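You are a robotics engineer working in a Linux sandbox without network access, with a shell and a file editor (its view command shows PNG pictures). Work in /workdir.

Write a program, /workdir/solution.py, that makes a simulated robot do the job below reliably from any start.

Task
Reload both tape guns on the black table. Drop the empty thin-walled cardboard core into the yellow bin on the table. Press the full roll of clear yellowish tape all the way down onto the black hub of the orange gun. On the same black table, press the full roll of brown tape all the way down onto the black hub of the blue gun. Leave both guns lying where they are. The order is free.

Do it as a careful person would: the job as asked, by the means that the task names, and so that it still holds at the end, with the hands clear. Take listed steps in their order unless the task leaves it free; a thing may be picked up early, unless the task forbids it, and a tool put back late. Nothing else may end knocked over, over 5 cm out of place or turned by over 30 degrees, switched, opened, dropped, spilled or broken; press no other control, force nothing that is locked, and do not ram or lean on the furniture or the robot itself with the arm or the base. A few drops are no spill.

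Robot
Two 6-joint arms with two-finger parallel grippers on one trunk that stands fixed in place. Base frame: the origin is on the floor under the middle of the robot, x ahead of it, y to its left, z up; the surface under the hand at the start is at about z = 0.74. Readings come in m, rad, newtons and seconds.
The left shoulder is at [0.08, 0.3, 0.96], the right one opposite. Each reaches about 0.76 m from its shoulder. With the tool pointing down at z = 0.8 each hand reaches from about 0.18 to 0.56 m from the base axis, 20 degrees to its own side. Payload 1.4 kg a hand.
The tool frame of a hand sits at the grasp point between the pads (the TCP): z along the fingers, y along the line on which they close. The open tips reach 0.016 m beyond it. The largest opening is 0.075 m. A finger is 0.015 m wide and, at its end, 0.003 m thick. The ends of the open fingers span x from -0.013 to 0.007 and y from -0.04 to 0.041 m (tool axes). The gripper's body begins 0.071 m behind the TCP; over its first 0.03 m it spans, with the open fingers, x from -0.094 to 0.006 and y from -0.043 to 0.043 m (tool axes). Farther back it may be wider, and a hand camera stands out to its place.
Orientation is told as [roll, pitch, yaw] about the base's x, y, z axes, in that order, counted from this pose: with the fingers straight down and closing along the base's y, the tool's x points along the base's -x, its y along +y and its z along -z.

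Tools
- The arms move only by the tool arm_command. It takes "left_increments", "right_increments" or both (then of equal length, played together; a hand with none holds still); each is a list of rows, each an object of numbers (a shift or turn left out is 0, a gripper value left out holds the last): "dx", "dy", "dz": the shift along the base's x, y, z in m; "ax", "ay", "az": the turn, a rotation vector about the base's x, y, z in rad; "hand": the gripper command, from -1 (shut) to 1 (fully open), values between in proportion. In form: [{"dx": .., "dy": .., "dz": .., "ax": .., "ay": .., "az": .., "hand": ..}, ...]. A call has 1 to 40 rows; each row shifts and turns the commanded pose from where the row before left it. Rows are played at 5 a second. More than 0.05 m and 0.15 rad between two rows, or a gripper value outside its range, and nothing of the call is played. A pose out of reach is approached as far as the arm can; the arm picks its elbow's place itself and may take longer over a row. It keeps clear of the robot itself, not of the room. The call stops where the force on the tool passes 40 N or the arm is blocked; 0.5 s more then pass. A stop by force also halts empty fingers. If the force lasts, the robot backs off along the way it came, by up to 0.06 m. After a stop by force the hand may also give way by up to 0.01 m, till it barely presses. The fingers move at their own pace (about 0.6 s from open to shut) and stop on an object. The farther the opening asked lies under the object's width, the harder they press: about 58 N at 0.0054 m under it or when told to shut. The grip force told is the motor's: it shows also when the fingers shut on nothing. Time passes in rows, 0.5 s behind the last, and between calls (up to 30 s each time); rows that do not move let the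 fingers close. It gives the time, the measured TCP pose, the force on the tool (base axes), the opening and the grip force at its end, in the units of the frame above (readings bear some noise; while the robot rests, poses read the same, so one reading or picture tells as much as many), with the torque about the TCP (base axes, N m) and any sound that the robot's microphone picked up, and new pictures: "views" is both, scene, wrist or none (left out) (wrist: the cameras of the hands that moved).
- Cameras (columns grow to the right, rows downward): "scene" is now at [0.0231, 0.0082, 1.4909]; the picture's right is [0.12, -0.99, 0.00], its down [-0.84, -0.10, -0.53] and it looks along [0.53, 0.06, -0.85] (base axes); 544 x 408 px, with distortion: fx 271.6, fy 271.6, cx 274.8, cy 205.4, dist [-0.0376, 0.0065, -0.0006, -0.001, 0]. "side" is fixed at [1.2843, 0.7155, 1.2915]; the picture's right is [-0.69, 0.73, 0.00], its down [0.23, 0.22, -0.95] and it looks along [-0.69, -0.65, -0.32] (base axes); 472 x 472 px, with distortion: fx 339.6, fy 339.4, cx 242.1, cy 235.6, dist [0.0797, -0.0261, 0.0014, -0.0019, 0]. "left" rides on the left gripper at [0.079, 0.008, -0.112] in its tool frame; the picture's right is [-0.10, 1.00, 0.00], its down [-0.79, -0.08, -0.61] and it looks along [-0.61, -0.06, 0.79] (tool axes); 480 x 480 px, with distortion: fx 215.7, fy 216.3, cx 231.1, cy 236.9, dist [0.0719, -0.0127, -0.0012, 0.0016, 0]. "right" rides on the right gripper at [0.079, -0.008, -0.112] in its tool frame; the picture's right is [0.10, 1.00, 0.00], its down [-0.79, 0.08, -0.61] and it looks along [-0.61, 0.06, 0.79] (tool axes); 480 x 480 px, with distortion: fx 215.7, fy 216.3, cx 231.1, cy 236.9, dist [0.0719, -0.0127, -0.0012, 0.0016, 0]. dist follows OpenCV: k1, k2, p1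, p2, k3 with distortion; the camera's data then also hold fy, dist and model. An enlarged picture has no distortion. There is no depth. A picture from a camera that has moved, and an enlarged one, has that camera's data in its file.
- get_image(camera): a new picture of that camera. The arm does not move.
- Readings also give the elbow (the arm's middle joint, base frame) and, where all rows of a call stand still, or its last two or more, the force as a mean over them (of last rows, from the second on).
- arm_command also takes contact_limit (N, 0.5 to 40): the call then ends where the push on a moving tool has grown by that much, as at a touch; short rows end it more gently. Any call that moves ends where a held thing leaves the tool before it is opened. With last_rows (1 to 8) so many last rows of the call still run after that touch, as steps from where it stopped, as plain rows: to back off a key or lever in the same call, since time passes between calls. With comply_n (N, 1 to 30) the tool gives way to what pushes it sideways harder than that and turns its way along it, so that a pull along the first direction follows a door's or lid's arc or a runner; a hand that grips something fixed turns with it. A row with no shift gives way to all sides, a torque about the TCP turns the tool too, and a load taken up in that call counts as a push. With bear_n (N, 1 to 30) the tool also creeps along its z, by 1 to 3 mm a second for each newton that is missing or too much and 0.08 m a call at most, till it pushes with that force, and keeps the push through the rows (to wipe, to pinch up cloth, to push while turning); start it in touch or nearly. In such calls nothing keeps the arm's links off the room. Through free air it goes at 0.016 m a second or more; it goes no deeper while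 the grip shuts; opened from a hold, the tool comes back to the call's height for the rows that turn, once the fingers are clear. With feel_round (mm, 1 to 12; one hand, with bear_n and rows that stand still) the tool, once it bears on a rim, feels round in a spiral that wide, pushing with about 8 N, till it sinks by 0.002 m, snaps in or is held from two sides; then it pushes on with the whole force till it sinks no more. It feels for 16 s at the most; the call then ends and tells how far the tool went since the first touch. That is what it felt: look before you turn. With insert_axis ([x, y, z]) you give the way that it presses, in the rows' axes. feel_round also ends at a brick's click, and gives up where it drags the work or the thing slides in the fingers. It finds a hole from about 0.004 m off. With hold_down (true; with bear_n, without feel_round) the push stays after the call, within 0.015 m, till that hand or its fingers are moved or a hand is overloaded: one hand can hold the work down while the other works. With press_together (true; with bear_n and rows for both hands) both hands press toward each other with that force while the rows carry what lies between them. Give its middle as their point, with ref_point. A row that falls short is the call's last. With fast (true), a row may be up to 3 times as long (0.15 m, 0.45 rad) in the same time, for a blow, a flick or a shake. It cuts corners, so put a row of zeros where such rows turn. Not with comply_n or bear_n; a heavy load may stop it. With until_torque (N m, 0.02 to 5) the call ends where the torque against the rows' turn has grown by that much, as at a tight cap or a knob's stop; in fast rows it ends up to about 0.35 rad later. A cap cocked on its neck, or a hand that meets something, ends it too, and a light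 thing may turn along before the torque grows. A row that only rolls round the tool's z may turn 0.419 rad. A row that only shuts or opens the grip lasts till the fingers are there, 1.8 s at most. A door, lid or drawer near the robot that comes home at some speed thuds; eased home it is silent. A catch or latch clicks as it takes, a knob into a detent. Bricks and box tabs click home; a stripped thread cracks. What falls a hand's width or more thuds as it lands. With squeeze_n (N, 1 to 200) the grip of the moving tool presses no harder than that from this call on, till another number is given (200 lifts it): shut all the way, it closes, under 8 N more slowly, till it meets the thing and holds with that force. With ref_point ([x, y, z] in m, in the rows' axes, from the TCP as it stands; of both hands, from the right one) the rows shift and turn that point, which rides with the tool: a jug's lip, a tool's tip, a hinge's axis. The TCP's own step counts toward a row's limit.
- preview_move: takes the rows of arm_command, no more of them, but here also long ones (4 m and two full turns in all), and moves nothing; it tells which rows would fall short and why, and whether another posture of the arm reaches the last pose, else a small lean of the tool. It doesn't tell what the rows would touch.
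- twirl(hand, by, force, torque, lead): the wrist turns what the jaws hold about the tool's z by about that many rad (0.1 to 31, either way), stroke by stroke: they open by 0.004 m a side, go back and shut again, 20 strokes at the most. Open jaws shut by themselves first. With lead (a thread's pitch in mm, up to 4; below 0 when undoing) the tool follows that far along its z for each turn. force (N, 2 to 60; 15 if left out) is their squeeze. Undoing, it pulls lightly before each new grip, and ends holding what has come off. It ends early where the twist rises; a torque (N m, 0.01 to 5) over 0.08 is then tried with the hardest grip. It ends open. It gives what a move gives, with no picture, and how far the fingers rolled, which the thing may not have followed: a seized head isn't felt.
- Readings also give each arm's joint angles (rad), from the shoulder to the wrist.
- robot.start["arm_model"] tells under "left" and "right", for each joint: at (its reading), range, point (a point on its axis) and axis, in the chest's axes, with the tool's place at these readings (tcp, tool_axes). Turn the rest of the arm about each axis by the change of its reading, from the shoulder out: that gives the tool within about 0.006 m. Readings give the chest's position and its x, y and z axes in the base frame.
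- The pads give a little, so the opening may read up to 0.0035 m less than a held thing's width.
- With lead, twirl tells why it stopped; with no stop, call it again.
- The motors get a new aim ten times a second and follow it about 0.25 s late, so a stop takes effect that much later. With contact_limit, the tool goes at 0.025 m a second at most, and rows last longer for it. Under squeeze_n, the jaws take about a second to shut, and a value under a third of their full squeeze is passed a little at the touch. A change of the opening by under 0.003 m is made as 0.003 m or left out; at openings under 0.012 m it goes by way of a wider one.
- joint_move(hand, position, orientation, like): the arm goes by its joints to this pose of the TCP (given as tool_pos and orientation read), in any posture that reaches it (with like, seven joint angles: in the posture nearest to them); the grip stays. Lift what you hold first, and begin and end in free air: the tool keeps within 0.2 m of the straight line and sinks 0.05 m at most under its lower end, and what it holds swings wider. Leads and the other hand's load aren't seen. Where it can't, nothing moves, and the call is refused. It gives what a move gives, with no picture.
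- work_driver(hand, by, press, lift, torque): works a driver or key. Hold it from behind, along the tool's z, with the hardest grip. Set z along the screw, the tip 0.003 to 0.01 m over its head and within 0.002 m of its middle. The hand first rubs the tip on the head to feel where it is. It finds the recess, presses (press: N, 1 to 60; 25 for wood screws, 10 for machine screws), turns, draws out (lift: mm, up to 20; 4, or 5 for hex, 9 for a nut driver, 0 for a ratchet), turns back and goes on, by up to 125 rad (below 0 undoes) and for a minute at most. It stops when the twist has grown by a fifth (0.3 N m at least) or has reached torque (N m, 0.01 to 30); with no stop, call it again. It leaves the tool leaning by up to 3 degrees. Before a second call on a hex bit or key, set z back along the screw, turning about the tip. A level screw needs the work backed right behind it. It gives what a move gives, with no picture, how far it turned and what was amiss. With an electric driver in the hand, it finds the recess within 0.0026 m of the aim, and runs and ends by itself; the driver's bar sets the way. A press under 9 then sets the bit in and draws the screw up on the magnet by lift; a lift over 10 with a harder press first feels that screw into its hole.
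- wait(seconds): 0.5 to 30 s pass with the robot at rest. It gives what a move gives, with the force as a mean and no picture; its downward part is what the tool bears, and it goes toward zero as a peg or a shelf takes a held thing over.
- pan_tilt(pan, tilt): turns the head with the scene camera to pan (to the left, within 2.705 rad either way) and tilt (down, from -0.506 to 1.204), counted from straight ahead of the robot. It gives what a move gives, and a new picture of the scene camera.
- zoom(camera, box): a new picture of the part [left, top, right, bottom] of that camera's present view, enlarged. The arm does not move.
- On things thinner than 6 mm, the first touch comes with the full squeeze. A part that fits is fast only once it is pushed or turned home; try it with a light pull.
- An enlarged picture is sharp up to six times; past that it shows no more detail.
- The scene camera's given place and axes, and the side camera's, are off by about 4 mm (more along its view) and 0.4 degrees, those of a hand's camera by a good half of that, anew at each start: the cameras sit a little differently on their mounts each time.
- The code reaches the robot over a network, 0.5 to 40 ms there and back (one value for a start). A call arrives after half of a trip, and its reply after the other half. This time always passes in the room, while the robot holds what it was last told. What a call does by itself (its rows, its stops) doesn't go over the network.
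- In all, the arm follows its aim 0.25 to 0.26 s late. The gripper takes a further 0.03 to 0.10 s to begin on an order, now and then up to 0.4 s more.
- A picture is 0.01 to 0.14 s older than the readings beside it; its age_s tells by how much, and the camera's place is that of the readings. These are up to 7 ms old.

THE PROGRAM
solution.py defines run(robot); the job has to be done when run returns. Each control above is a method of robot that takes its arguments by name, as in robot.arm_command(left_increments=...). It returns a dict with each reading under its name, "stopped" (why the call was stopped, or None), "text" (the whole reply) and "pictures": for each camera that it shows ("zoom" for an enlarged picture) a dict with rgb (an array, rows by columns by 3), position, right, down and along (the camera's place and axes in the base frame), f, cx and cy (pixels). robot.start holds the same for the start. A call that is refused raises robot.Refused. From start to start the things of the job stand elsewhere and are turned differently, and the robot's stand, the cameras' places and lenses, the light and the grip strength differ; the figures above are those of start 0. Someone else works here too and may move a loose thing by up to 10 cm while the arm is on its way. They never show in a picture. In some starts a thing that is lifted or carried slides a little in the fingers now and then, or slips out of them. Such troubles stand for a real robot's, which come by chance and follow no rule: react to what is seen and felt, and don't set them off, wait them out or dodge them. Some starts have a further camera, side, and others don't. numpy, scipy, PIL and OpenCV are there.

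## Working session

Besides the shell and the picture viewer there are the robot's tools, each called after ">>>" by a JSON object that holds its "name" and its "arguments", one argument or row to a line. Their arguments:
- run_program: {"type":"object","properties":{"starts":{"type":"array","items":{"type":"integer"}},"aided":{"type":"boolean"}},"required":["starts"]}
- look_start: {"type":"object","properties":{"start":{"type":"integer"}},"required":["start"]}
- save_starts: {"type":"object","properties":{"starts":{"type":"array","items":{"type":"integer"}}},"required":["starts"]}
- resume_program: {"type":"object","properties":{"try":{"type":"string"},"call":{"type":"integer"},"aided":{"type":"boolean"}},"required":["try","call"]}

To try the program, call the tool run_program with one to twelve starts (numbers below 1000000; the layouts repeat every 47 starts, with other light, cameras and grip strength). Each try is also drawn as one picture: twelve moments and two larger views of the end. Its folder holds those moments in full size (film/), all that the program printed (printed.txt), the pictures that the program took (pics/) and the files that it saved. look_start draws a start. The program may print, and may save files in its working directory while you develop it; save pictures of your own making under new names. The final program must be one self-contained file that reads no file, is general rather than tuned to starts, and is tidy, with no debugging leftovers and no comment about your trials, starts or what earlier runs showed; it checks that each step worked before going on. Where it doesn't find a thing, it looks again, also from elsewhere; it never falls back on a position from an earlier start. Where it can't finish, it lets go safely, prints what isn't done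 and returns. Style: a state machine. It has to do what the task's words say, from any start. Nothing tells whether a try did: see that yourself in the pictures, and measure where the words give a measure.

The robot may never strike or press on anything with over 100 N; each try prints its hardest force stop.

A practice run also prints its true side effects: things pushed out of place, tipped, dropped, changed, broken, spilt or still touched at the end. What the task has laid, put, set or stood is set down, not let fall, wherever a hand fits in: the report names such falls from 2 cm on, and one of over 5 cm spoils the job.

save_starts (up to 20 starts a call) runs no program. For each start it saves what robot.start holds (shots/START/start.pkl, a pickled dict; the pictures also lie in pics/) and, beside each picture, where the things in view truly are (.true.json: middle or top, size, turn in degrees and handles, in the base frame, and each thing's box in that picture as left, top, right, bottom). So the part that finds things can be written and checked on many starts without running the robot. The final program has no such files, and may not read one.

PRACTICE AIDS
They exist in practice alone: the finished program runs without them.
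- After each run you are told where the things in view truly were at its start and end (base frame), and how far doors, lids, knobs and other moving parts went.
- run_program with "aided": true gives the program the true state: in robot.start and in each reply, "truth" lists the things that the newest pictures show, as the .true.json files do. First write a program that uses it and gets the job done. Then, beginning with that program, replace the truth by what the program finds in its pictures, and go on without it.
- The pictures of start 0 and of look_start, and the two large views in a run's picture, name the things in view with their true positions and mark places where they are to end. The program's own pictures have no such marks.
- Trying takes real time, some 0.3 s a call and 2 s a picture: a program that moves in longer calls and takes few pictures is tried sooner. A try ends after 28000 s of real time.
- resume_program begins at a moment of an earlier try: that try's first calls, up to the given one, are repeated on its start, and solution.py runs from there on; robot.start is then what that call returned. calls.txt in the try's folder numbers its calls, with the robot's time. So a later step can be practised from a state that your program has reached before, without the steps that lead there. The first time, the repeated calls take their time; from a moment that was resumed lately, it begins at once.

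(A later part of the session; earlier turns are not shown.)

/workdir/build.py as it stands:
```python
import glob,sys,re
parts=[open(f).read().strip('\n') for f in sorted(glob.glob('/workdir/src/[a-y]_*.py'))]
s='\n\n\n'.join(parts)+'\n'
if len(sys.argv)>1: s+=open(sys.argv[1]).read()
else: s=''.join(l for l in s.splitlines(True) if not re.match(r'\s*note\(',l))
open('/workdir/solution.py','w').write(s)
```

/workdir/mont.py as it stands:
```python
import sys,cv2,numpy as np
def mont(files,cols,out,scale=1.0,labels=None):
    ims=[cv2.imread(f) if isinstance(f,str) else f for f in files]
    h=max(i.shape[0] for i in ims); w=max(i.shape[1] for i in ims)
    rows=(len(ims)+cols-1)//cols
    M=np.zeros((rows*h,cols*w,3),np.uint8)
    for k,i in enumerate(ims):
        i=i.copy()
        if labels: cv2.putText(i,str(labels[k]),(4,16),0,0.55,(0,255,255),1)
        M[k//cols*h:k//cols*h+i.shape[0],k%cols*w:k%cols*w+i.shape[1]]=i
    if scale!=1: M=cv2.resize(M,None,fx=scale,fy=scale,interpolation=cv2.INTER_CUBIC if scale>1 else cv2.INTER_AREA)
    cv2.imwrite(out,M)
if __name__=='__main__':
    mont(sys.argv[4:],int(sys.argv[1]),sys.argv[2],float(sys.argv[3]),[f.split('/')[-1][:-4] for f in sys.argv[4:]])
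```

>>> {"name": "run_program", "arguments": {
  "starts": [483390,414763,477123,498872,430983,408737,449762,485953,545936,425748,519101,404920]
}}

```text
start 483390: the program ran to its end; ended at 213 s after 174 calls; force stops 0; side effects: none; picture: runs/035_start483390/film.png
truly, at the start (base frame, m): empty tape core middle [0.301, -0.068, 0.776], turned 95.0 degrees; parts bin middle [0.757, -0.369, 0.802], turned 18.0 degrees; clear tape roll middle [0.514, -0.348, 0.776], turned 155.0 degrees; orange tape gun hub top [0.497, -0.028, 0.746], turned -90.0 degrees; brown tape stock roll middle [0.453, 0.38, 0.776], turned -46.0 degrees; blue tape gun hub top [0.56, 0.22, 0.747], turned -90.0 degrees; first clear tape length middle [0.458, -0.333, 0.776], turned to -0.0 degrees (shut 0.0, open 140.0); second clear tape length middle [0.457, -0.355, 0.776], turned to -0.0 degrees (shut 0.0, open 140.0); blue gun brake knob middle [0.56, 0.22, 0.823], turned to 0.0 degrees (shut 0.0, open 180.0); orange gun wiper middle [0.496, -0.146, 0.782], turned to 0.0 degrees (shut -20.0, open 50.0); blue gun hub middle [0.56, 0.22, 0.777], turned to -0.1 degrees (shut 0.0, open 360.0); blue gun hub spring middle [0.578, 0.251, 0.778], slid to -0.0 (shut 0.0, open 0.004); orange gun roller middle [0.561, -0.126, 0.782], turned to -0.0 degrees (shut 0.0, open 360.0); blue gun wiper middle [0.559, 0.102, 0.782], turned to -0.0 degrees (shut -20.0, open 50.0); orange gun tape guide middle [0.588, -0.108, 0.786], turned to -0.2 degrees (shut 0.0, open 38.0); orange gun brake knob middle [0.497, -0.028, 0.823], turned to 0.0 degrees (shut 0.0, open 180.0)
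truly, at the end (base frame, m): empty tape core middle [0.777, -0.343, 0.78], turned 49.0 degrees; parts bin middle [0.757, -0.369, 0.802], turned 18.0 degrees; clear tape roll middle [0.494, -0.026, 0.782], turned 161.0 degrees; orange tape gun hub top [0.494, -0.027, 0.746], turned -91.0 degrees; brown tape stock roll middle [0.56, 0.216, 0.782], turned -64.0 degrees; blue tape gun hub top [0.559, 0.216, 0.746], turned -88.0 degrees
truly, parts that move: first clear tape length turns from 0 (shut) to 140 (open) degrees: -0 at the start, -0.1 to -0 on the way, 0 at the end; second clear tape length turns from 0 (shut) to 140 (open) degrees: -0 at the start, -0.1 to -0 on the way, 0 at the end; blue gun brake knob turns from 0 (shut) to 180 (open) degrees: 0 at the start, 0 to 0 on the way, 0 at the end; orange gun wiper turns from -20 (shut) to 50 (open) degrees: 0 at the start, 0 to 0 on the way, -0 at the end; blue gun hub turns from 0 (shut) to 360 (open) degrees: -0.1 at the start, -0.7 to -0.1 on the way, -0.3 at the end; blue gun hub spring slides from 0 (shut) to 4 (open) mm: -0 at the start, -0 to 3.3 on the way, 2.2 at the end; orange gun roller turns from 0 (shut) to 360 (open) degrees: -0 at the start, -0 to -0 on the way, -0 at the end; blue gun wiper turns from -20 (shut) to 50 (open) degrees: -0 at the start, -0 to -0 on the way, 0 at the end

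start 414763: the program ran to its end; ended at 230 s after 187 calls; force stops 0; side effects: none; picture: runs/035_start414763/film.png
truly, at the start (base frame, m): empty tape core middle [0.26, 0.007, 0.776], turned 157.0 degrees; parts bin middle [0.817, -0.282, 0.802], turned 76.0 degrees; clear tape roll middle [0.421, -0.293, 0.776], turned 67.0 degrees; orange tape gun hub top [0.447, 0.022, 0.746], turned -90.0 degrees; brown tape stock roll middle [0.447, 0.462, 0.776], turned -55.0 degrees; seventh clear tape length middle [0.37, -0.319, 0.776], turned to 0.0 degrees (shut 0.0, open 140.0); sixth clear tape length middle [0.364, -0.298, 0.776], turned to 0.0 degrees (shut 0.0, open 140.0); eighth clear tape length middle [0.383, -0.336, 0.776], turned to 0.0 degrees (shut 0.0, open 140.0); fifth clear tape length middle [0.366, -0.277, 0.776], turned to -0.0 degrees (shut 0.0, open 140.0); blue gun brake knob middle [0.51, 0.27, 0.823], turned to 0.0 degrees (shut 0.0, open 180.0); blue gun hub middle [0.51, 0.27, 0.777], turned to -0.1 degrees (shut 0.0, open 360.0); blue gun hub spring middle [0.528, 0.301, 0.778], slid to -0.0 (shut 0.0, open 0.004); blue gun wiper middle [0.509, 0.152, 0.782], turned to -0.0 degrees (shut -20.0, open 50.0); orange gun wiper middle [0.446, -0.096, 0.782], turned to 0.0 degrees (shut -20.0, open 50.0); blue gun roller middle [0.574, 0.172, 0.782], turned to 1.9 degrees (shut 0.0, open 360.0); blue gun tape guide middle [0.601, 0.19, 0.786], turned to -0.2 degrees (shut 0.0, open 38.0)
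truly, at the end (base frame, m): empty tape core middle [0.828, -0.283, 0.78], turned 130.0 degrees; parts bin middle [0.817, -0.282, 0.802], turned 77.0 degrees; clear tape roll middle [0.447, 0.025, 0.782], turned 62.0 degrees; orange tape gun hub top [0.447, 0.024, 0.746], turned -91.0 degrees; brown tape stock roll middle [0.51, 0.271, 0.782], turned -75.0 degrees
truly, parts that move: seventh clear tape length turns from 0 (shut) to 140 (open) degrees: 0 at the start, 0 to 0 on the way, 0 at the end; sixth clear tape length turns from 0 (shut) to 140 (open) degrees: 0 at the start, 0 to 0 on the way, 0 at the end; eighth clear tape length turns from 0 (shut) to 140 (open) degrees: 0 at the start, 0 to 0 on the way, 0 at the end; fifth clear tape length turns from 0 (shut) to 140 (open) degrees: -0 at the start, -0 to -0 on the way, 0 at the end; blue gun brake knob turns from 0 (shut) to 180 (open) degrees: 0 at the start, 0 to 0 on the way, 0 at the end; blue gun hub turns from 0 (shut) to 360 (open) degrees: -0.1 at the start, -0.3 to -0.1 on the way, -0.2 at the end; blue gun hub spring slides from 0 (shut) to 4 (open) mm: -0 at the start, -0 to 1.4 on the way, 1.2 at the end; blue gun wiper turns from -20 (shut) to 50 (open) degrees: -0 at the start, -0 to -0 on the way, 0 at the end
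Setback in APPROACH: the brown tube isn't where it was.

start 477123: the program ran to its end; ended at 199 s after 164 calls; force stops 0; side effects: spare gun was pushed out of place; picture: runs/035_start477123/film.png
truly, at the start (base frame, m): empty tape core middle [0.348, -0.191, 0.776], turned -8.0 degrees; parts bin middle [0.679, -0.482, 0.802], turned 146.0 degrees; clear tape roll middle [0.347, -0.405, 0.776], turned -46.0 degrees; orange tape gun hub top [0.447, -0.128, 0.746], turned -90.0 degrees; brown tape stock roll middle [0.546, 0.272, 0.776], turned 33.0 degrees; blue tape gun hub top [0.51, 0.12, 0.747], turned -90.0 degrees; sixth clear tape length middle [0.364, -0.35, 0.776], turned to 0.0 degrees (shut 0.0, open 140.0); orange gun wiper middle [0.446, -0.246, 0.782], turned to 0.0 degrees (shut -20.0, open 50.0); seventh clear tape length middle [0.343, -0.348, 0.776], turned to 0.0 degrees (shut 0.0, open 140.0); eighth clear tape length middle [0.322, -0.353, 0.776], turned to 0.0 degrees (shut 0.0, open 140.0); clear tape end middle [0.305, -0.366, 0.776], turned to 0.0 degrees (shut 0.0, open 140.0); orange gun roller middle [0.511, -0.226, 0.782], turned to -0.0 degrees (shut 0.0, open 360.0); orange gun brake knob middle [0.447, -0.128, 0.823], turned to 0.0 degrees (shut 0.0, open 180.0); orange gun tape guide middle [0.538, -0.208, 0.786], turned to -0.2 degrees (shut 0.0, open 38.0); orange gun hub middle [0.447, -0.129, 0.777], turned to -0.0 degrees (shut 0.0, open 360.0); blue gun brake knob middle [0.51, 0.12, 0.823], turned to 0.0 degrees (shut 0.0, open 180.0)
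truly, at the end (base frame, m): empty tape core middle [0.695, -0.481, 0.78], turned -56.0 degrees; parts bin middle [0.679, -0.482, 0.802], turned 146.0 degrees; clear tape roll middle [0.448, -0.124, 0.782], turned -32.0 degrees; orange tape gun hub top [0.448, -0.125, 0.746], turned -91.0 degrees; brown tape stock roll middle [0.501, 0.161, 0.782], turned 0.0 degrees; blue tape gun hub top [0.5, 0.161, 0.746], turned -155.0 degrees
truly, parts that move: sixth clear tape length turns from 0 (shut) to 140 (open) degrees: 0 at the start, 0 to 0 on the way, 0 at the end; orange gun wiper turns from -20 (shut) to 50 (open) degrees: 0 at the start, 0 to 0 on the way, -0 at the end; seventh clear tape length turns from 0 (shut) to 140 (open) degrees: 0 at the start, 0 to 0 on the way, 0 at the end; eighth clear tape length turns from 0 (shut) to 140 (open) degrees: 0 at the start, 0 to 0 on the way, 0 at the end; clear tape end turns from 0 (shut) to 140 (open) degrees: 0 at the start, 0 to 0 on the way, 0 at the end; orange gun roller turns from 0 (shut) to 360 (open) degrees: -0 at the start, -0 to -0 on the way, -0 at the end; orange gun brake knob turns from 0 (shut) to 180 (open) degrees: 0 at the start, 0 to 0 on the way, 0 at the end; orange gun tape guide turns from 0 (shut) to 38 (open) degrees: -0.2 at the start, -0.2 to -0.2 on the way, -0.2 at the end

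start 498872: the program ran to its end; ended at 249 s after 174 calls; force stops 0; side effects: none; picture: runs/035_start498872/film.png
truly, at the start (base frame, m): empty tape core middle [0.223, -0.12, 0.776], turned 60.0 degrees; parts bin middle [0.588, -0.674, 0.802], turned -68.0 degrees; clear tape roll middle [0.234, -0.517, 0.776], turned 79.0 degrees; orange tape gun hub top [0.473, -0.23, 0.746], turned -135.0 degrees; brown tape stock roll middle [0.639, 0.024, 0.776], turned -10.0 degrees; blue tape gun hub top [0.693, -0.099, 0.747], turned -135.0 degrees; orange gun wiper middle [0.389, -0.313, 0.782], turned to 0.0 degrees (shut -20.0, open 50.0); orange gun brake knob middle [0.473, -0.23, 0.823], turned to 0.0 degrees (shut 0.0, open 180.0); orange gun roller middle [0.449, -0.344, 0.782], turned to -0.0 degrees (shut 0.0, open 360.0); orange gun tape guide middle [0.481, -0.351, 0.786], turned to -0.2 degrees (shut 0.0, open 38.0); orange gun hub middle [0.472, -0.23, 0.777], turned to -0.0 degrees (shut 0.0, open 360.0); orange gun hub spring middle [0.507, -0.221, 0.778], slid to -0.0 (shut 0.0, open 0.004); orange tape gun middle [0.51, -0.32, 0.782], turned -135.0 degrees; blue gun wiper middle [0.608, -0.182, 0.782], turned to -0.0 degrees (shut -20.0, open 50.0); blue gun roller middle [0.669, -0.214, 0.782], turned to 1.9 degrees (shut 0.0, open 360.0); blue gun tape guide middle [0.701, -0.22, 0.786], turned to -0.2 degrees (shut 0.0, open 38.0)
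truly, at the end (base frame, m): empty tape core middle [0.573, -0.693, 0.78], turned -55.0 degrees; parts bin middle [0.588, -0.674, 0.802], turned -69.0 degrees; clear tape roll middle [0.473, -0.232, 0.782], turned 122.0 degrees; orange tape gun hub top [0.472, -0.233, 0.746], turned -134.0 degrees; brown tape stock roll middle [0.693, -0.098, 0.782], turned -15.0 degrees; blue tape gun hub top [0.692, -0.099, 0.746], turned -135.0 degrees; orange gun wiper middle [0.389, -0.317, 0.782], turned to 0.0 degrees (shut -20.0, open 50.0)
truly, parts that move: orange gun wiper turns from -20 (shut) to 50 (open) degrees: 0 at the start, 0 to 0 on the way, 0 at the end; orange gun brake knob turns from 0 (shut) to 180 (open) degrees: 0 at the start, 0 to 0 on the way, 0 at the end; orange gun roller turns from 0 (shut) to 360 (open) degrees: -0 at the start, -0 to -0 on the way, -0 at the end; orange gun tape guide turns from 0 (shut) to 38 (open) degrees: -0.2 at the start, -0.2 to -0.2 on the way, -0.2 at the end; orange gun hub turns from 0 (shut) to 360 (open) degrees: -0 at the start, -0 to 1 on the way, 0.9 at the end; orange gun hub spring slides from 0 (shut) to 4 (open) mm: -0 at the start, -0 to 3.5 on the way, 1.6 at the end; blue gun wiper turns from -20 (shut) to 50 (open) degrees: -0 at the start, -0 to -0 on the way, -0 at the end; blue gun roller turns from 0 (shut) to 360 (open) degrees: 1.9 at the start, 1.8 to 1.9 on the way, 1.8 at the end

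start 430983: the program ran to its end; ended at 231 s after 191 calls; force stops 0; side effects: none; picture: runs/035_start430983/film.png
truly, at the start (base frame, m): empty tape core middle [0.285, -0.147, 0.776], turned 88.0 degrees; parts bin middle [0.793, -0.323, 0.802], turned -9.0 degrees; clear tape roll middle [0.52, -0.407, 0.776], turned -84.0 degrees; orange tape gun hub top [0.447, -0.078, 0.746], turned -90.0 degrees; brown tape stock roll middle [0.408, 0.37, 0.776], turned -85.0 degrees; blue tape gun hub top [0.51, 0.17, 0.747], turned -90.0 degrees; orange gun wiper middle [0.446, -0.196, 0.782], turned to 0.0 degrees (shut -20.0, open 50.0); clear tape end middle [0.511, -0.35, 0.776], turned to 0.0 degrees (shut 0.0, open 140.0); blue gun brake knob middle [0.51, 0.17, 0.823], turned to 0.0 degrees (shut 0.0, open 180.0); blue gun hub spring middle [0.528, 0.201, 0.778], slid to -0.0 (shut 0.0, open 0.004); orange gun roller middle [0.511, -0.176, 0.782], turned to -0.0 degrees (shut 0.0, open 360.0); seventh clear tape length middle [0.552, -0.36, 0.776], turned to 0.0 degrees (shut 0.0, open 140.0); blue gun hub middle [0.51, 0.17, 0.777], turned to -0.1 degrees (shut 0.0, open 360.0); orange gun tape guide middle [0.538, -0.158, 0.786], turned to -0.2 degrees (shut 0.0, open 38.0); orange gun brake knob middle [0.447, -0.078, 0.823], turned to 0.0 degrees (shut 0.0, open 180.0); orange gun hub middle [0.447, -0.079, 0.777], turned to -0.0 degrees (shut 0.0, open 360.0)
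truly, at the end (base frame, m): empty tape core middle [0.814, -0.344, 0.78], turned 49.0 degrees; parts bin middle [0.793, -0.323, 0.802], turned -9.0 degrees; clear tape roll middle [0.448, -0.074, 0.782], turned -84.0 degrees; orange tape gun hub top [0.447, -0.074, 0.746], turned -92.0 degrees; brown tape stock roll middle [0.51, 0.168, 0.782], turned -109.0 degrees; blue tape gun hub top [0.51, 0.167, 0.746], turned -89.0 degrees
truly, parts that move: orange gun wiper turns from -20 (shut) to 50 (open) degrees: 0 at the start, 0 to 0 on the way, -0 at the end; clear tape end turns from 0 (shut) to 140 (open) degrees: 0 at the start, 0 to 0 on the way, 0 at the end; blue gun brake knob turns from 0 (shut) to 180 (open) degrees: 0 at the start, 0 to 0 on the way, 0 at the end; blue gun hub spring slides from 0 (shut) to 4 (open) mm: -0 at the start, -0 to 2.1 on the way, 1.3 at the end; orange gun roller turns from 0 (shut) to 360 (open) degrees: -0 at the start, -0 to -0 on the way, -0 at the end; seventh clear tape length turns from 0 (shut) to 140 (open) degrees: 0 at the start, 0 to 0 on the way, 0 at the end; blue gun hub turns from 0 (shut) to 360 (open) degrees: -0.1 at the start, -5.1 to 2.2 on the way, -4.6 at the end; orange gun tape guide turns from 0 (shut) to 38 (open) degrees: -0.2 at the start, -0.2 to -0.2 on the way, -0.2 at the end
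Setback in APPROACH: the brown tube isn't where it was.

start 408737: the program ran to its end; ended at 233 s after 188 calls; force stops 0; side effects: none; picture: runs/035_start408737/film.png
truly, at the start (base frame, m): empty tape core middle [0.314, -0.302, 0.776], turned 143.0 degrees; parts bin middle [0.765, -0.439, 0.802], turned -2.0 degrees; clear tape roll middle [0.48, -0.444, 0.776], turned -10.0 degrees; orange tape gun hub top [0.497, -0.128, 0.746], turned -90.0 degrees; brown tape stock roll middle [0.437, 0.282, 0.776], turned 142.0 degrees; blue tape gun hub top [0.56, 0.12, 0.747], turned -90.0 degrees; orange gun wiper middle [0.496, -0.246, 0.782], turned to 0.0 degrees (shut -20.0, open 50.0); seventh clear tape length middle [0.443, -0.4, 0.776], turned to 0.0 degrees (shut 0.0, open 140.0); sixth clear tape length middle [0.462, -0.389, 0.776], turned to 0.0 degrees (shut 0.0, open 140.0); eighth clear tape length middle [0.43, -0.416, 0.776], turned to 0.0 degrees (shut 0.0, open 140.0); clear tape end middle [0.423, -0.437, 0.776], turned to 0.0 degrees (shut 0.0, open 140.0); third clear tape length middle [0.521, -0.404, 0.776], turned to 0.0 degrees (shut 0.0, open 140.0); orange gun roller middle [0.561, -0.226, 0.782], turned to -0.0 degrees (shut 0.0, open 360.0); orange gun brake knob middle [0.497, -0.128, 0.823], turned to 0.0 degrees (shut 0.0, open 180.0); orange gun hub middle [0.497, -0.129, 0.777], turned to -0.0 degrees (shut 0.0, open 360.0); orange gun tape guide middle [0.588, -0.208, 0.786], turned to -0.2 degrees (shut 0.0, open 38.0)
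truly, at the end (base frame, m): empty tape core middle [0.791, -0.412, 0.78], turned 100.0 degrees; parts bin middle [0.765, -0.439, 0.802], turned -2.0 degrees; clear tape roll middle [0.498, -0.124, 0.782], turned 9.0 degrees; orange tape gun hub top [0.497, -0.125, 0.746], turned -92.0 degrees; brown tape stock roll middle [0.56, 0.118, 0.782], turned 128.0 degrees; blue tape gun hub top [0.56, 0.118, 0.746], turned -89.0 degrees
truly, parts that move: orange gun wiper turns from -20 (shut) to 50 (open) degrees: 0 at the start, 0 to 0 on the way, -0 at the end; seventh clear tape length turns from 0 (shut) to 140 (open) degrees: 0 at the start, 0 to 0 on the way, 0 at the end; sixth clear tape length turns from 0 (shut) to 140 (open) degrees: 0 at the start, 0 to 0 on the way, 0 at the end; eighth clear tape length turns from 0 (shut) to 140 (open) degrees: 0 at the start, 0 to 0 on the way, -0 at the end; clear tape end turns from 0 (shut) to 140 (open) degrees: 0 at the start, 0 to 0 on the way, 0 at the end; third clear tape length turns from 0 (shut) to 140 (open) degrees: 0 at the start, 0 to 0 on the way, 0 at the end; orange gun roller turns from 0 (shut) to 360 (open) degrees: -0 at the start, -0 to -0 on the way, -0 at the end; orange gun brake knob turns from 0 (shut) to 180 (open) degrees: 0 at the start, 0 to 0 on the way, 0 at the end
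Setback in APPROACH: the brown tube isn't where it was.

start 449762: the program ran to its end; ended at 238 s after 188 calls; force stops 0; side effects: none; picture: runs/035_start449762/film.png
truly, at the start (base frame, m): empty tape core middle [0.342, -0.308, 0.776], turned 175.0 degrees; parts bin middle [0.815, -0.34, 0.802], turned 129.0 degrees; clear tape roll middle [0.437, -0.482, 0.776], turned 146.0 degrees; orange tape gun hub top [0.447, -0.128, 0.746], turned -90.0 degrees; brown tape stock roll middle [0.273, 0.363, 0.776], turned -141.0 degrees; blue tape gun hub top [0.51, 0.12, 0.747], turned -90.0 degrees; orange gun wiper middle [0.446, -0.246, 0.782], turned to 0.0 degrees (shut -20.0, open 50.0); orange gun roller middle [0.511, -0.226, 0.782], turned to -0.0 degrees (shut 0.0, open 360.0); orange gun brake knob middle [0.447, -0.128, 0.823], turned to 0.0 degrees (shut 0.0, open 180.0); first clear tape length middle [0.384, -0.459, 0.776], turned to -0.0 degrees (shut 0.0, open 140.0); orange gun tape guide middle [0.538, -0.208, 0.786], turned to -0.2 degrees (shut 0.0, open 38.0); orange gun hub middle [0.447, -0.129, 0.777], turned to -0.0 degrees (shut 0.0, open 360.0); second clear tape length middle [0.38, -0.48, 0.776], turned to -0.0 degrees (shut 0.0, open 140.0); blue gun brake knob middle [0.51, 0.12, 0.823], turned to 0.0 degrees (shut 0.0, open 180.0); blue gun hub spring middle [0.528, 0.151, 0.778], slid to -0.0 (shut 0.0, open 0.004); blue gun hub middle [0.51, 0.12, 0.777], turned to -0.1 degrees (shut 0.0, open 360.0)
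truly, at the end (base frame, m): empty tape core middle [0.833, -0.359, 0.78], turned -154.0 degrees; parts bin middle [0.815, -0.34, 0.802], turned 130.0 degrees; clear tape roll middle [0.446, -0.125, 0.782], turned 155.0 degrees; orange tape gun hub top [0.446, -0.126, 0.746], turned -91.0 degrees; brown tape stock roll middle [0.509, 0.117, 0.782], turned -120.0 degrees; blue tape gun hub top [0.509, 0.116, 0.746], turned -88.0 degrees
truly, parts that move: orange gun wiper turns from -20 (shut) to 50 (open) degrees: 0 at the start, 0 to 0 on the way, -0 at the end; orange gun roller turns from 0 (shut) to 360 (open) degrees: -0 at the start, -0 to -0 on the way, -0 at the end; orange gun brake knob turns from 0 (shut) to 180 (open) degrees: 0 at the start, 0 to 0 on the way, 0 at the end; first clear tape length turns from 0 (shut) to 140 (open) degrees: -0 at the start, -0.1 to -0 on the way, -0 at the end; orange gun tape guide turns from 0 (shut) to 38 (open) degrees: -0.2 at the start, -0.2 to -0.2 on the way, -0.2 at the end; orange gun hub turns from 0 (shut) to 360 (open) degrees: -0 at the start, -9.3 to 0.1 on the way, -9.3 at the end; second clear tape length turns from 0 (shut) to 140 (open) degrees: -0 at the start, -0.1 to -0 on the way, 0 at the end; blue gun brake knob turns from 0 (shut) to 180 (open) degrees: 0 at the start, 0 to 0 on the way, 0 at the end
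Setback in APPROACH: the core tube isn't where it was.

start 485953: the program ran to its end; ended at 212 s after 167 calls; force stops 0; side effects: none; picture: runs/035_start485953/film.png
truly, at the start (base frame, m): empty tape core middle [0.306, -0.005, 0.776], turned 52.0 degrees; parts bin middle [0.81, -0.284, 0.802], turned -87.0 degrees; clear tape roll middle [0.471, -0.35, 0.776], turned 17.0 degrees; orange tape gun hub top [0.447, 0.022, 0.746], turned -90.0 degrees; brown tape stock roll middle [0.362, 0.339, 0.776], turned 9.0 degrees; blue tape gun hub top [0.51, 0.27, 0.747], turned -90.0 degrees; seventh clear tape length middle [0.418, -0.327, 0.776], turned to 0.0 degrees (shut 0.0, open 140.0); sixth clear tape length middle [0.43, -0.31, 0.776], turned to 0.0 degrees (shut 0.0, open 140.0); eighth clear tape length middle [0.414, -0.348, 0.776], turned to 0.0 degrees (shut 0.0, open 140.0); fifth clear tape length middle [0.448, -0.297, 0.776], turned to -0.0 degrees (shut 0.0, open 140.0); clear tape end middle [0.417, -0.369, 0.776], turned to 0.0 degrees (shut 0.0, open 140.0); blue gun brake knob middle [0.51, 0.27, 0.823], turned to 0.0 degrees (shut 0.0, open 180.0); blue gun hub middle [0.51, 0.27, 0.777], turned to -0.1 degrees (shut 0.0, open 360.0); blue gun hub spring middle [0.528, 0.301, 0.778], slid to -0.0 (shut 0.0, open 0.004); blue gun wiper middle [0.509, 0.152, 0.782], turned to -0.0 degrees (shut -20.0, open 50.0); orange gun wiper middle [0.446, -0.096, 0.782], turned to 0.0 degrees (shut -20.0, open 50.0)
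truly, at the end (base frame, m): empty tape core middle [0.822, -0.31, 0.78], turned 48.0 degrees; parts bin middle [0.81, -0.284, 0.802], turned -87.0 degrees; clear tape roll middle [0.444, 0.021, 0.782], turned 74.0 degrees; brown tape stock roll middle [0.51, 0.267, 0.782], turned -8.0 degrees; blue tape gun hub top [0.51, 0.266, 0.746], turned -88.0 degrees
truly, parts that move: seventh clear tape length turns from 0 (shut) to 140 (open) degrees: 0 at the start, 0 to 0 on the way, 0 at the end; sixth clear tape length turns from 0 (shut) to 140 (open) degrees: 0 at the start, 0 to 0 on the way, 0 at the end; eighth clear tape length turns from 0 (shut) to 140 (open) degrees: 0 at the start, 0 to 0 on the way, 0 at the end; fifth clear tape length turns from 0 (shut) to 140 (open) degrees: -0 at the start, -0 to -0 on the way, 0 at the end; clear tape end turns from 0 (shut) to 140 (open) degrees: 0 at the start, 0 to 0 on the way, 0 at the end; blue gun brake knob turns from 0 (shut) to 180 (open) degrees: 0 at the start, 0 to 0 on the way, 0 at the end; blue gun hub turns from 0 (shut) to 360 (open) degrees: -0.1 at the start, -0.1 to 4.9 on the way, 4.9 at the end; blue gun hub spring slides from 0 (shut) to 4 (open) mm: -0 at the start, -0 to 1.5 on the way, 1.2 at the end

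start 545936: the program ran to its end; ended at 241 s after 196 calls; force stops 0; side effects: none; picture: runs/035_start545936/film.png
truly, at the start (base frame, m): empty tape core middle [0.364, -0.061, 0.776], turned 24.0 degrees; parts bin middle [0.801, -0.361, 0.802], turned 19.0 degrees; clear tape roll middle [0.459, -0.295, 0.776], turned 159.0 degrees; orange tape gun hub top [0.497, -0.028, 0.746], turned -90.0 degrees; brown tape stock roll middle [0.368, 0.429, 0.776], turned -51.0 degrees; blue tape gun hub top [0.56, 0.22, 0.747], turned -90.0 degrees; second clear tape length middle [0.403, -0.306, 0.776], turned to -0.0 degrees (shut 0.0, open 140.0); first clear tape length middle [0.403, -0.284, 0.776], turned to -0.0 degrees (shut 0.0, open 140.0); third clear tape length middle [0.41, -0.326, 0.776], turned to 0.0 degrees (shut 0.0, open 140.0); fourth clear tape length middle [0.425, -0.341, 0.776], turned to 0.0 degrees (shut 0.0, open 140.0); blue gun brake knob middle [0.56, 0.22, 0.823], turned to 0.0 degrees (shut 0.0, open 180.0); orange gun wiper middle [0.496, -0.146, 0.782], turned to 0.0 degrees (shut -20.0, open 50.0); blue gun hub middle [0.56, 0.22, 0.777], turned to -0.1 degrees (shut 0.0, open 360.0); blue gun hub spring middle [0.578, 0.251, 0.778], slid to -0.0 (shut 0.0, open 0.004); orange gun roller middle [0.561, -0.126, 0.782], turned to -0.0 degrees (shut 0.0, open 360.0); blue gun wiper middle [0.559, 0.102, 0.782], turned to -0.0 degrees (shut -20.0, open 50.0)
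truly, at the end (base frame, m): empty tape core middle [0.832, -0.374, 0.78], turned 10.0 degrees; parts bin middle [0.801, -0.361, 0.802], turned 19.0 degrees; clear tape roll middle [0.498, -0.024, 0.782], turned 157.0 degrees; orange tape gun hub top [0.498, -0.024, 0.746], turned -92.0 degrees; brown tape stock roll middle [0.56, 0.216, 0.782], turned -89.0 degrees; blue tape gun hub top [0.56, 0.215, 0.746], turned -88.0 degrees
truly, parts that move: second clear tape length turns from 0 (shut) to 140 (open) degrees: -0 at the start, -0.1 to -0 on the way, -0 at the end; first clear tape length turns from 0 (shut) to 140 (open) degrees: -0 at the start, -0.1 to -0 on the way, 0 at the end; third clear tape length turns from 0 (shut) to 140 (open) degrees: 0 at the start, -0.1 to 0 on the way, -0 at the end; fourth clear tape length turns from 0 (shut) to 140 (open) degrees: 0 at the start, 0 to 0 on the way, 0 at the end; blue gun brake knob turns from 0 (shut) to 180 (open) degrees: 0 at the start, 0 to 0 on the way, 0 at the end; orange gun wiper turns from -20 (shut) to 50 (open) degrees: 0 at the start, 0 to 0 on the way, 0 at the end; blue gun hub turns from 0 (shut) to 360 (open) degrees: -0.1 at the start, -1 to 0.1 on the way, -0.9 at the end; blue gun hub spring slides from 0 (shut) to 4 (open) mm: -0 at the start, -0 to 2.4 on the way, 1.6 at the end
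Setback in APPROACH: the core tube isn't where it was.

start 425748: the program ran to its end; ended at 247 s after 184 calls; force stops 0; side effects: none; picture: runs/035_start425748/film.png
truly, at the start (base frame, m): empty tape core middle [0.256, -0.107, 0.776], turned -80.0 degrees; parts bin middle [0.823, -0.287, 0.802], turned 149.0 degrees; clear tape roll middle [0.422, -0.415, 0.776], turned -148.0 degrees; orange tape gun hub top [0.447, -0.078, 0.746], turned -90.0 degrees; brown tape stock roll middle [0.309, 0.453, 0.776], turned -159.0 degrees; blue tape gun hub top [0.51, 0.17, 0.747], turned -90.0 degrees; orange gun wiper middle [0.446, -0.196, 0.782], turned to 0.0 degrees (shut -20.0, open 50.0); blue gun brake knob middle [0.51, 0.17, 0.823], turned to 0.0 degrees (shut 0.0, open 180.0); first clear tape length middle [0.38, -0.454, 0.776], turned to -0.0 degrees (shut 0.0, open 140.0); orange gun roller middle [0.511, -0.176, 0.782], turned to -0.0 degrees (shut 0.0, open 360.0); blue gun hub spring middle [0.528, 0.201, 0.778], slid to -0.0 (shut 0.0, open 0.004); second clear tape length middle [0.397, -0.467, 0.776], turned to -0.0 degrees (shut 0.0, open 140.0); blue gun hub middle [0.51, 0.17, 0.777], turned to -0.1 degrees (shut 0.0, open 360.0); third clear tape length middle [0.418, -0.472, 0.776], turned to 0.0 degrees (shut 0.0, open 140.0); fourth clear tape length middle [0.439, -0.47, 0.776], turned to 0.0 degrees (shut 0.0, open 140.0); orange gun tape guide middle [0.538, -0.158, 0.786], turned to -0.2 degrees (shut 0.0, open 38.0)
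truly, at the end (base frame, m): empty tape core middle [0.84, -0.306, 0.78], turned -109.0 degrees; parts bin middle [0.823, -0.287, 0.802], turned 149.0 degrees; clear tape roll middle [0.447, -0.078, 0.782], turned -141.0 degrees; orange tape gun hub top [0.447, -0.078, 0.746], turned -90.0 degrees; brown tape stock roll middle [0.51, 0.166, 0.782], turned 142.0 degrees; blue tape gun hub top [0.509, 0.165, 0.746], turned -88.0 degrees
truly, parts that move: orange gun wiper turns from -20 (shut) to 50 (open) degrees: 0 at the start, 0 to 0 on the way, -0 at the end; blue gun brake knob turns from 0 (shut) to 180 (open) degrees: 0 at the start, 0 to 0 on the way, 0 at the end; first clear tape length turns from 0 (shut) to 140 (open) degrees: -0 at the start, -0.1 to -0 on the way, -0 at the end; orange gun roller turns from 0 (shut) to 360 (open) degrees: -0 at the start, -0 to -0 on the way, -0 at the end; blue gun hub spring slides from 0 (shut) to 4 (open) mm: -0 at the start, -0 to 1.3 on the way, 1.2 at the end; second clear tape length turns from 0 (shut) to 140 (open) degrees: -0 at the start, -0.1 to -0 on the way, -0 at the end; blue gun hub turns from 0 (shut) to 360 (open) degrees: -0.1 at the start, -0.1 to 4.4 on the way, 4.4 at the end; third clear tape length turns from 0 (shut) to 140 (open) degrees: 0 at the start, 0 to 0 on the way, 0 at the end
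Setback in APPROACH: the core tube isn't where it was.

start 519101: the program ran to its end; ended at 216 s after 172 calls; force stops 0; side effects: none; picture: runs/035_start519101/film.png
truly, at the start (base frame, m): empty tape core middle [0.249, -0.126, 0.776], turned -26.0 degrees; parts bin middle [0.747, -0.319, 0.802], turned -84.0 degrees; clear tape roll middle [0.516, -0.274, 0.776], turned -174.0 degrees; orange tape gun hub top [0.497, -0.078, 0.746], turned -90.0 degrees; brown tape stock roll middle [0.523, 0.291, 0.776], turned 172.0 degrees; blue tape gun hub top [0.56, 0.17, 0.747], turned -90.0 degrees; first clear tape length middle [0.461, -0.291, 0.776], turned to -0.0 degrees (shut 0.0, open 140.0); second clear tape length middle [0.471, -0.31, 0.776], turned to -0.0 degrees (shut 0.0, open 140.0); third clear tape length middle [0.487, -0.324, 0.776], turned to 0.0 degrees (shut 0.0, open 140.0); fourth clear tape length middle [0.507, -0.331, 0.776], turned to 0.0 degrees (shut 0.0, open 140.0); fifth clear tape length middle [0.529, -0.33, 0.776], turned to -0.0 degrees (shut 0.0, open 140.0); orange gun wiper middle [0.496, -0.196, 0.782], turned to 0.0 degrees (shut -20.0, open 50.0); sixth clear tape length middle [0.548, -0.321, 0.776], turned to 0.0 degrees (shut 0.0, open 140.0); seventh clear tape length middle [0.564, -0.306, 0.776], turned to 0.0 degrees (shut 0.0, open 140.0); blue gun brake knob middle [0.56, 0.17, 0.823], turned to 0.0 degrees (shut 0.0, open 180.0); blue gun hub spring middle [0.578, 0.201, 0.778], slid to -0.0 (shut 0.0, open 0.004)
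truly, at the end (base frame, m): empty tape core middle [0.787, -0.336, 0.78], turned -87.0 degrees; parts bin middle [0.747, -0.319, 0.802], turned -84.0 degrees; clear tape roll middle [0.498, -0.073, 0.782], turned 174.0 degrees; brown tape stock roll middle [0.56, 0.167, 0.782], turned 166.0 degrees; blue tape gun hub top [0.56, 0.167, 0.746], turned -89.0 degrees
truly, parts that move: first clear tape length turns from 0 (shut) to 140 (open) degrees: -0 at the start, -0.1 to -0 on the way, 0 at the end; second clear tape length turns from 0 (shut) to 140 (open) degrees: -0 at the start, -0.1 to -0 on the way, 0 at the end; third clear tape length turns from 0 (shut) to 140 (open) degrees: 0 at the start, -0.1 to 0 on the way, 0 at the end; fourth clear tape length turns from 0 (shut) to 140 (open) degrees: 0 at the start, 0 to 0 on the way, 0 at the end; fifth clear tape length turns from 0 (shut) to 140 (open) degrees: -0 at the start, -0 to -0 on the way, 0 at the end; orange gun wiper turns from -20 (shut) to 50 (open) degrees: 0 at the start, 0 to 0 on the way, -0 at the end; sixth clear tape length turns from 0 (shut) to 140 (open) degrees: 0 at the start, 0 to 0 on the way, 0 at the end; seventh clear tape length turns from 0 (shut) to 140 (open) degrees: 0 at the start, 0 to 0 on the way, 0 at the end

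start 404920: the program ran to its end; ended at 216 s after 175 calls; force stops 0; side effects: none; picture: runs/035_start404920/film.png
truly, at the start (base frame, m): empty tape core middle [0.249, -0.138, 0.776], turned 53.0 degrees; parts bin middle [0.809, -0.284, 0.802], turned -104.0 degrees; clear tape roll middle [0.537, -0.245, 0.776], turned -81.0 degrees; orange tape gun hub top [0.497, -0.028, 0.746], turned -90.0 degrees; brown tape stock roll middle [0.391, 0.339, 0.776], turned -167.0 degrees; blue tape gun hub top [0.56, 0.22, 0.747], turned -90.0 degrees; blue gun brake knob middle [0.56, 0.22, 0.823], turned to 0.0 degrees (shut 0.0, open 180.0); blue gun hub middle [0.56, 0.22, 0.777], turned to -0.1 degrees (shut 0.0, open 360.0); orange gun wiper middle [0.496, -0.146, 0.782], turned to 0.0 degrees (shut -20.0, open 50.0); blue gun hub spring middle [0.578, 0.251, 0.778], slid to -0.0 (shut 0.0, open 0.004); seventh clear tape length middle [0.567, -0.196, 0.776], turned to 0.0 degrees (shut 0.0, open 140.0); fifth clear tape length middle [0.592, -0.23, 0.776], turned to -0.0 degrees (shut 0.0, open 140.0); orange gun roller middle [0.561, -0.126, 0.782], turned to -0.0 degrees (shut 0.0, open 360.0); blue gun wiper middle [0.559, 0.102, 0.782], turned to -0.0 degrees (shut -20.0, open 50.0); orange gun tape guide middle [0.588, -0.108, 0.786], turned to -0.2 degrees (shut 0.0, open 38.0); orange gun brake knob middle [0.497, -0.028, 0.823], turned to 0.0 degrees (shut 0.0, open 180.0)
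truly, at the end (base frame, m): empty tape core middle [0.821, -0.291, 0.78], turned -21.0 degrees; parts bin middle [0.809, -0.284, 0.802], turned -104.0 degrees; clear tape roll middle [0.498, -0.021, 0.782], turned -91.0 degrees; orange tape gun hub top [0.498, -0.022, 0.746], turned -93.0 degrees; brown tape stock roll middle [0.56, 0.219, 0.782], turned -179.0 degrees; blue tape gun hub top [0.559, 0.219, 0.746], turned -89.0 degrees
truly, parts that move: blue gun brake knob turns from 0 (shut) to 180 (open) degrees: 0 at the start, 0 to 0 on the way, 0 at the end; blue gun hub turns from 0 (shut) to 360 (open) degrees: -0.1 at the start, -0.1 to 1.5 on the way, 0.5 at the end; orange gun wiper turns from -20 (shut) to 50 (open) degrees: 0 at the start, 0 to 0 on the way, -0 at the end; blue gun hub spring slides from 0 (shut) to 4 (open) mm: -0 at the start, -0 to 2 on the way, 1.6 at the end; seventh clear tape length turns from 0 (shut) to 140 (open) degrees: 0 at the start, 0 to 0 on the way, 0 at the end; fifth clear tape length turns from 0 (shut) to 140 (open) degrees: -0 at the start, -0 to -0 on the way, 0 at the end; orange gun roller turns from 0 (shut) to 360 (open) degrees: -0 at the start, -0 to -0 on the way, -0 at the end; blue gun wiper turns from -20 (shut) to 50 (open) degrees: -0 at the start, -0 to -0 on the way, 0 at the end
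```

View /workdir/runs/035_start477123/film.png

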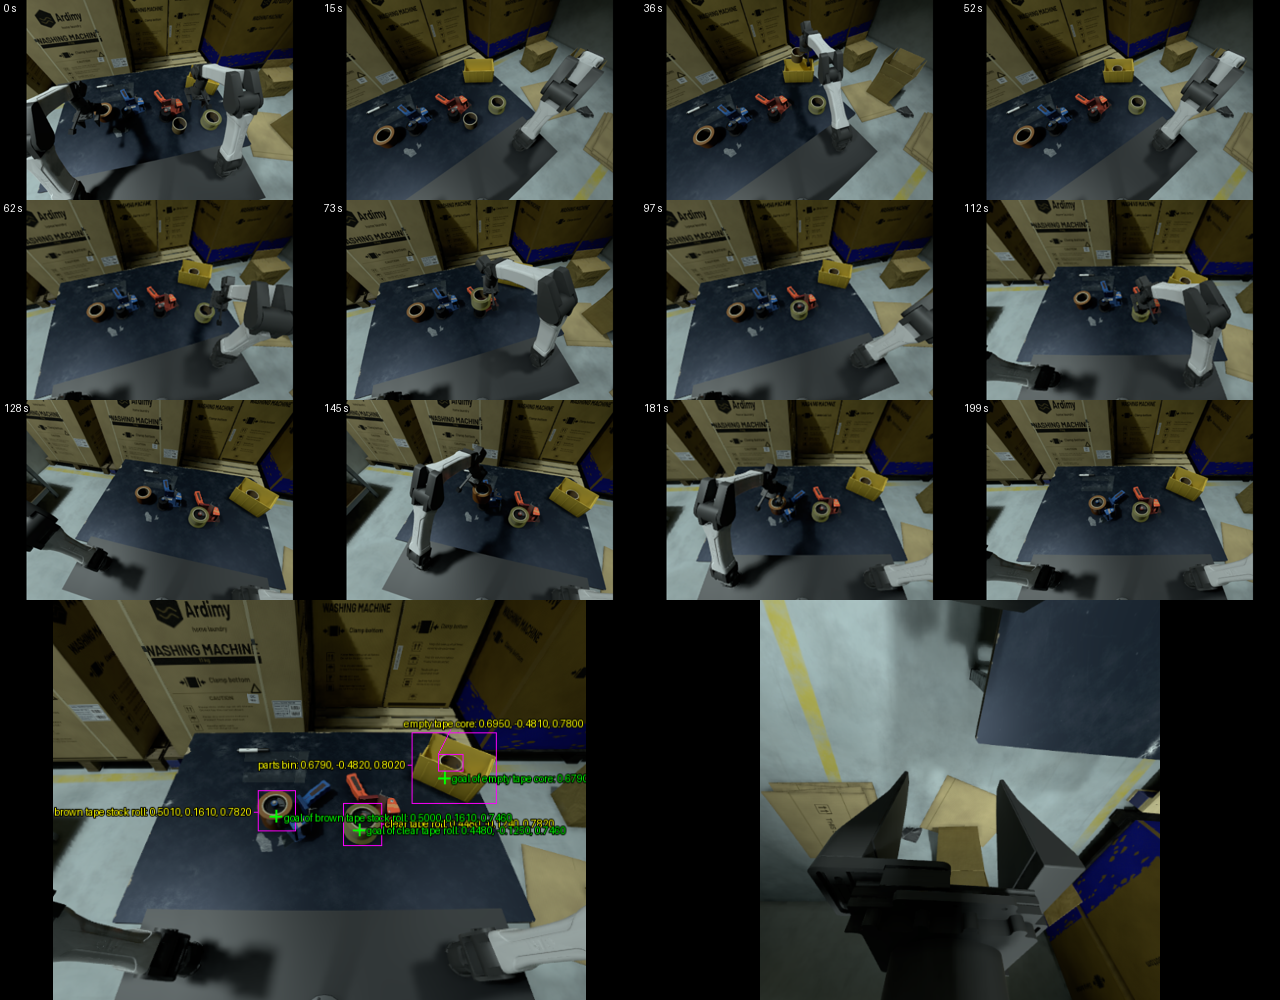

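```bash
cd /workdir && cat runs/035_start477123/calls.txt | cut -c1-170 | sed -n 95,170p; ls runs/035_start477123/pics | grep png | tr '\n' ' '
```

```text
95 117.7 s arm_command
96 123.0 s arm_command
97 124.0 s pan_tilt
98 126.1 s zoom
99 126.2 s zoom
100 126.3 s zoom
101 126.5 s zoom
102 128.1 s pan_tilt
103 128.1 s zoom
104 133.3 s arm_command
105 133.3 s get_image
106 135.0 s arm_command
107 135.0 s get_image
108 136.7 s arm_command
109 136.7 s get_image
110 138.5 s arm_command
111 139.4 s arm_command
112 140.6 s arm_command
113 142.1 s arm_command
114 142.1 s get_image
115 145.4 s arm_command
116 145.4 s get_image
117 145.4 s get_image
118 145.6 s zoom
119 146.6 s arm_command
120 146.6 s zoom
121 147.8 s arm_command
122 147.8 s zoom
123 149.0 s arm_command
124 149.0 s zoom
125 150.3 s arm_command
126 150.3 s zoom
127 151.5 s arm_command
128 152.6 s arm_command
129 153.7 s arm_command
130 154.8 s arm_command
131 155.9 s arm_command
132 157.0 s arm_command
133 158.1 s arm_command
134 159.1 s arm_command
135 160.6 s arm_command
136 161.5 s arm_command
137 162.6 s arm_command
138 164.1 s arm_command
139 170.0 s arm_command
140 171.2 s pan_tilt
141 172.7 s zoom
142 172.8 s zoom
143 172.9 s zoom
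144 173.1 s zoom
145 173.1 s zoom
146 178.8 s arm_command
147 178.8 s get_image
148 180.7 s arm_command
149 180.7 s get_image
150 182.0 s arm_command
151 183.1 s arm_command
152 184.2 s arm_command
153 185.3 s arm_command
154 186.4 s arm_command
155 187.5 s arm_command
156 188.5 s arm_command
157 189.6 s arm_command
158 190.9 s arm_command
159 196.2 s arm_command
160 197.2 s pan_tilt
161 198.8 s zoom
162 198.9 s zoom
163 199.0 s zoom
164 199.1 s zoom
000_left.png 000_right.png 000_scene.png 000_side.png 004_scene.png 005_zoom.png 006_zoom.png 007_zoom.png 008_zoom.png 009_zoom.png 010_scene.png 011_zoom.png 014_right.png 016_right.png 018_right.png 024_right.png 027_scene.png 028_zoom.png 039_scene.png 040_zoom.png 041_scene.png 042_zoom.png 043_zoom.png 044_zoom.png 045_zoom.png 046_scene.png 047_zoom.png 049_right.png 052_right.png 054_right.png 060_right.png 063_scene.png 064_right.png 065_zoom.png 067_zoom.png 069_zoom.png 071_zoom.png 074_zoom.png 091_scene.png 092_zoom.png 093_zoom.png 094_zoom.png 095_zoom.png 098_right.png 100_right.png 113_scene.png 114_zoom.png 115_zoom.png 116_zoom.png 117_zoom.png 118_scene.png 119_zoom.png 121_left.png 124_left.png 126_left.png 131_left.png 134_scene.png 135_left.png 136_zoom.png 138_zoom.png 140_zoom.png 142_zoom.png 144_zoom.png 160_scene.png 161_zoom.png 162_zoom.png 163_zoom.png 164_zoom.png 165_zoom.png 167_left.png 170_left.png 182_scene.png 183_zoom.png 184_zoom.png 185_zoom.png 186_zoom.png 
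```

```bash
cd /workdir && d=runs/035_start477123/pics && python3 mont.py 4 v/f1.png 0.62 $d/118_scene.png $d/119_zoom.png $d/131_left.png $d/134_scene.png $d/136_zoom.png $d/138_zoom.png $d/140_zoom.png $d/142_zoom.png $d/144_zoom.png $d/160_scene.png $d/167_left.png $d/182_scene.png; ls runs/035_start477123/film
```

```text
00_0s.png
01_15s.png
02_36s.png
03_52s.png
04_62s.png
05_73s.png
06_97s.png
07_112s.png
08_128s.png
09_145s.png
10_181s.png
11_199s.png
```

View /workdir/v/f1.png

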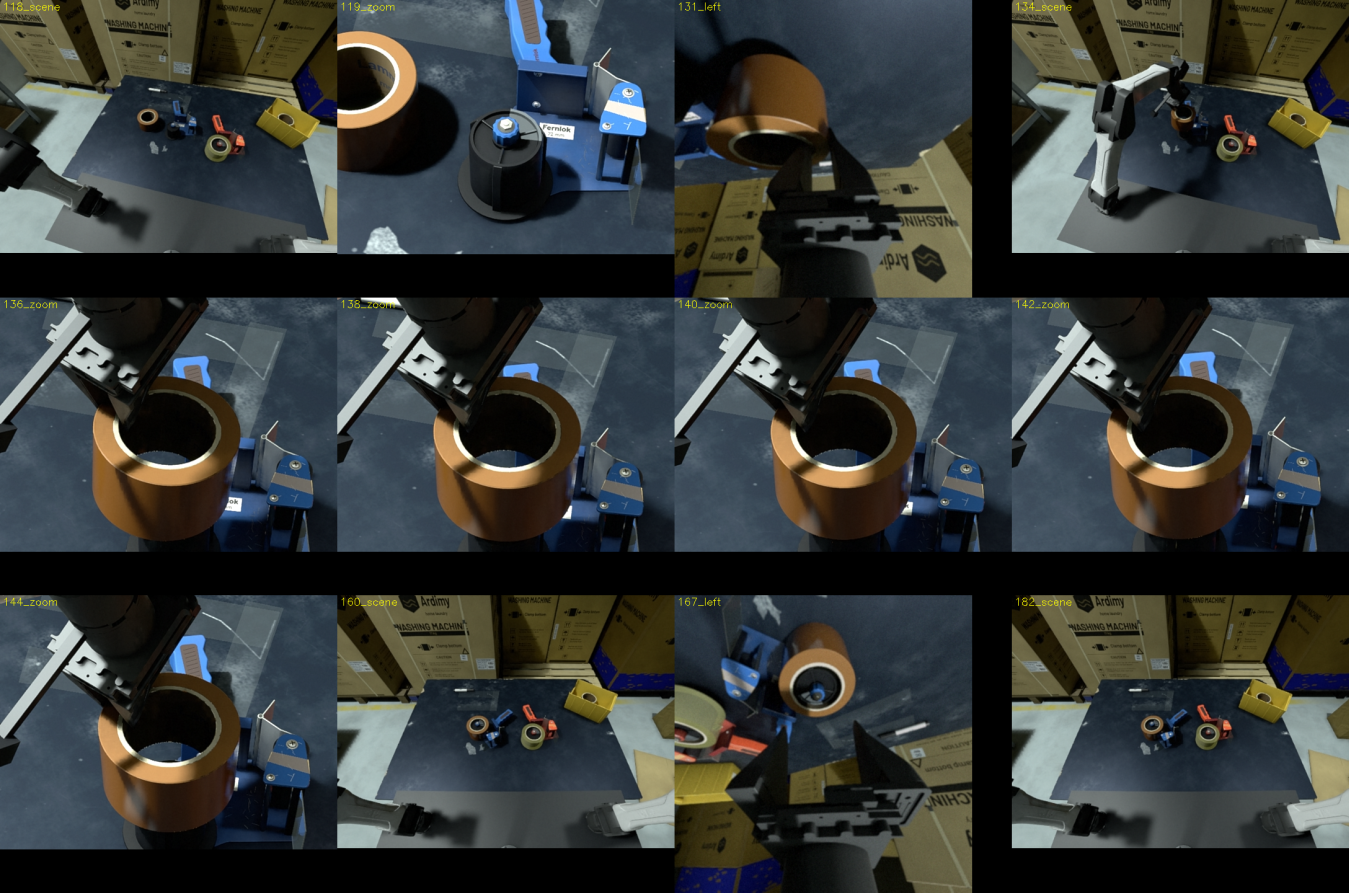

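```bash
cd /workdir && python3 build.py dev_tail.py
```

```text
(no output)
```

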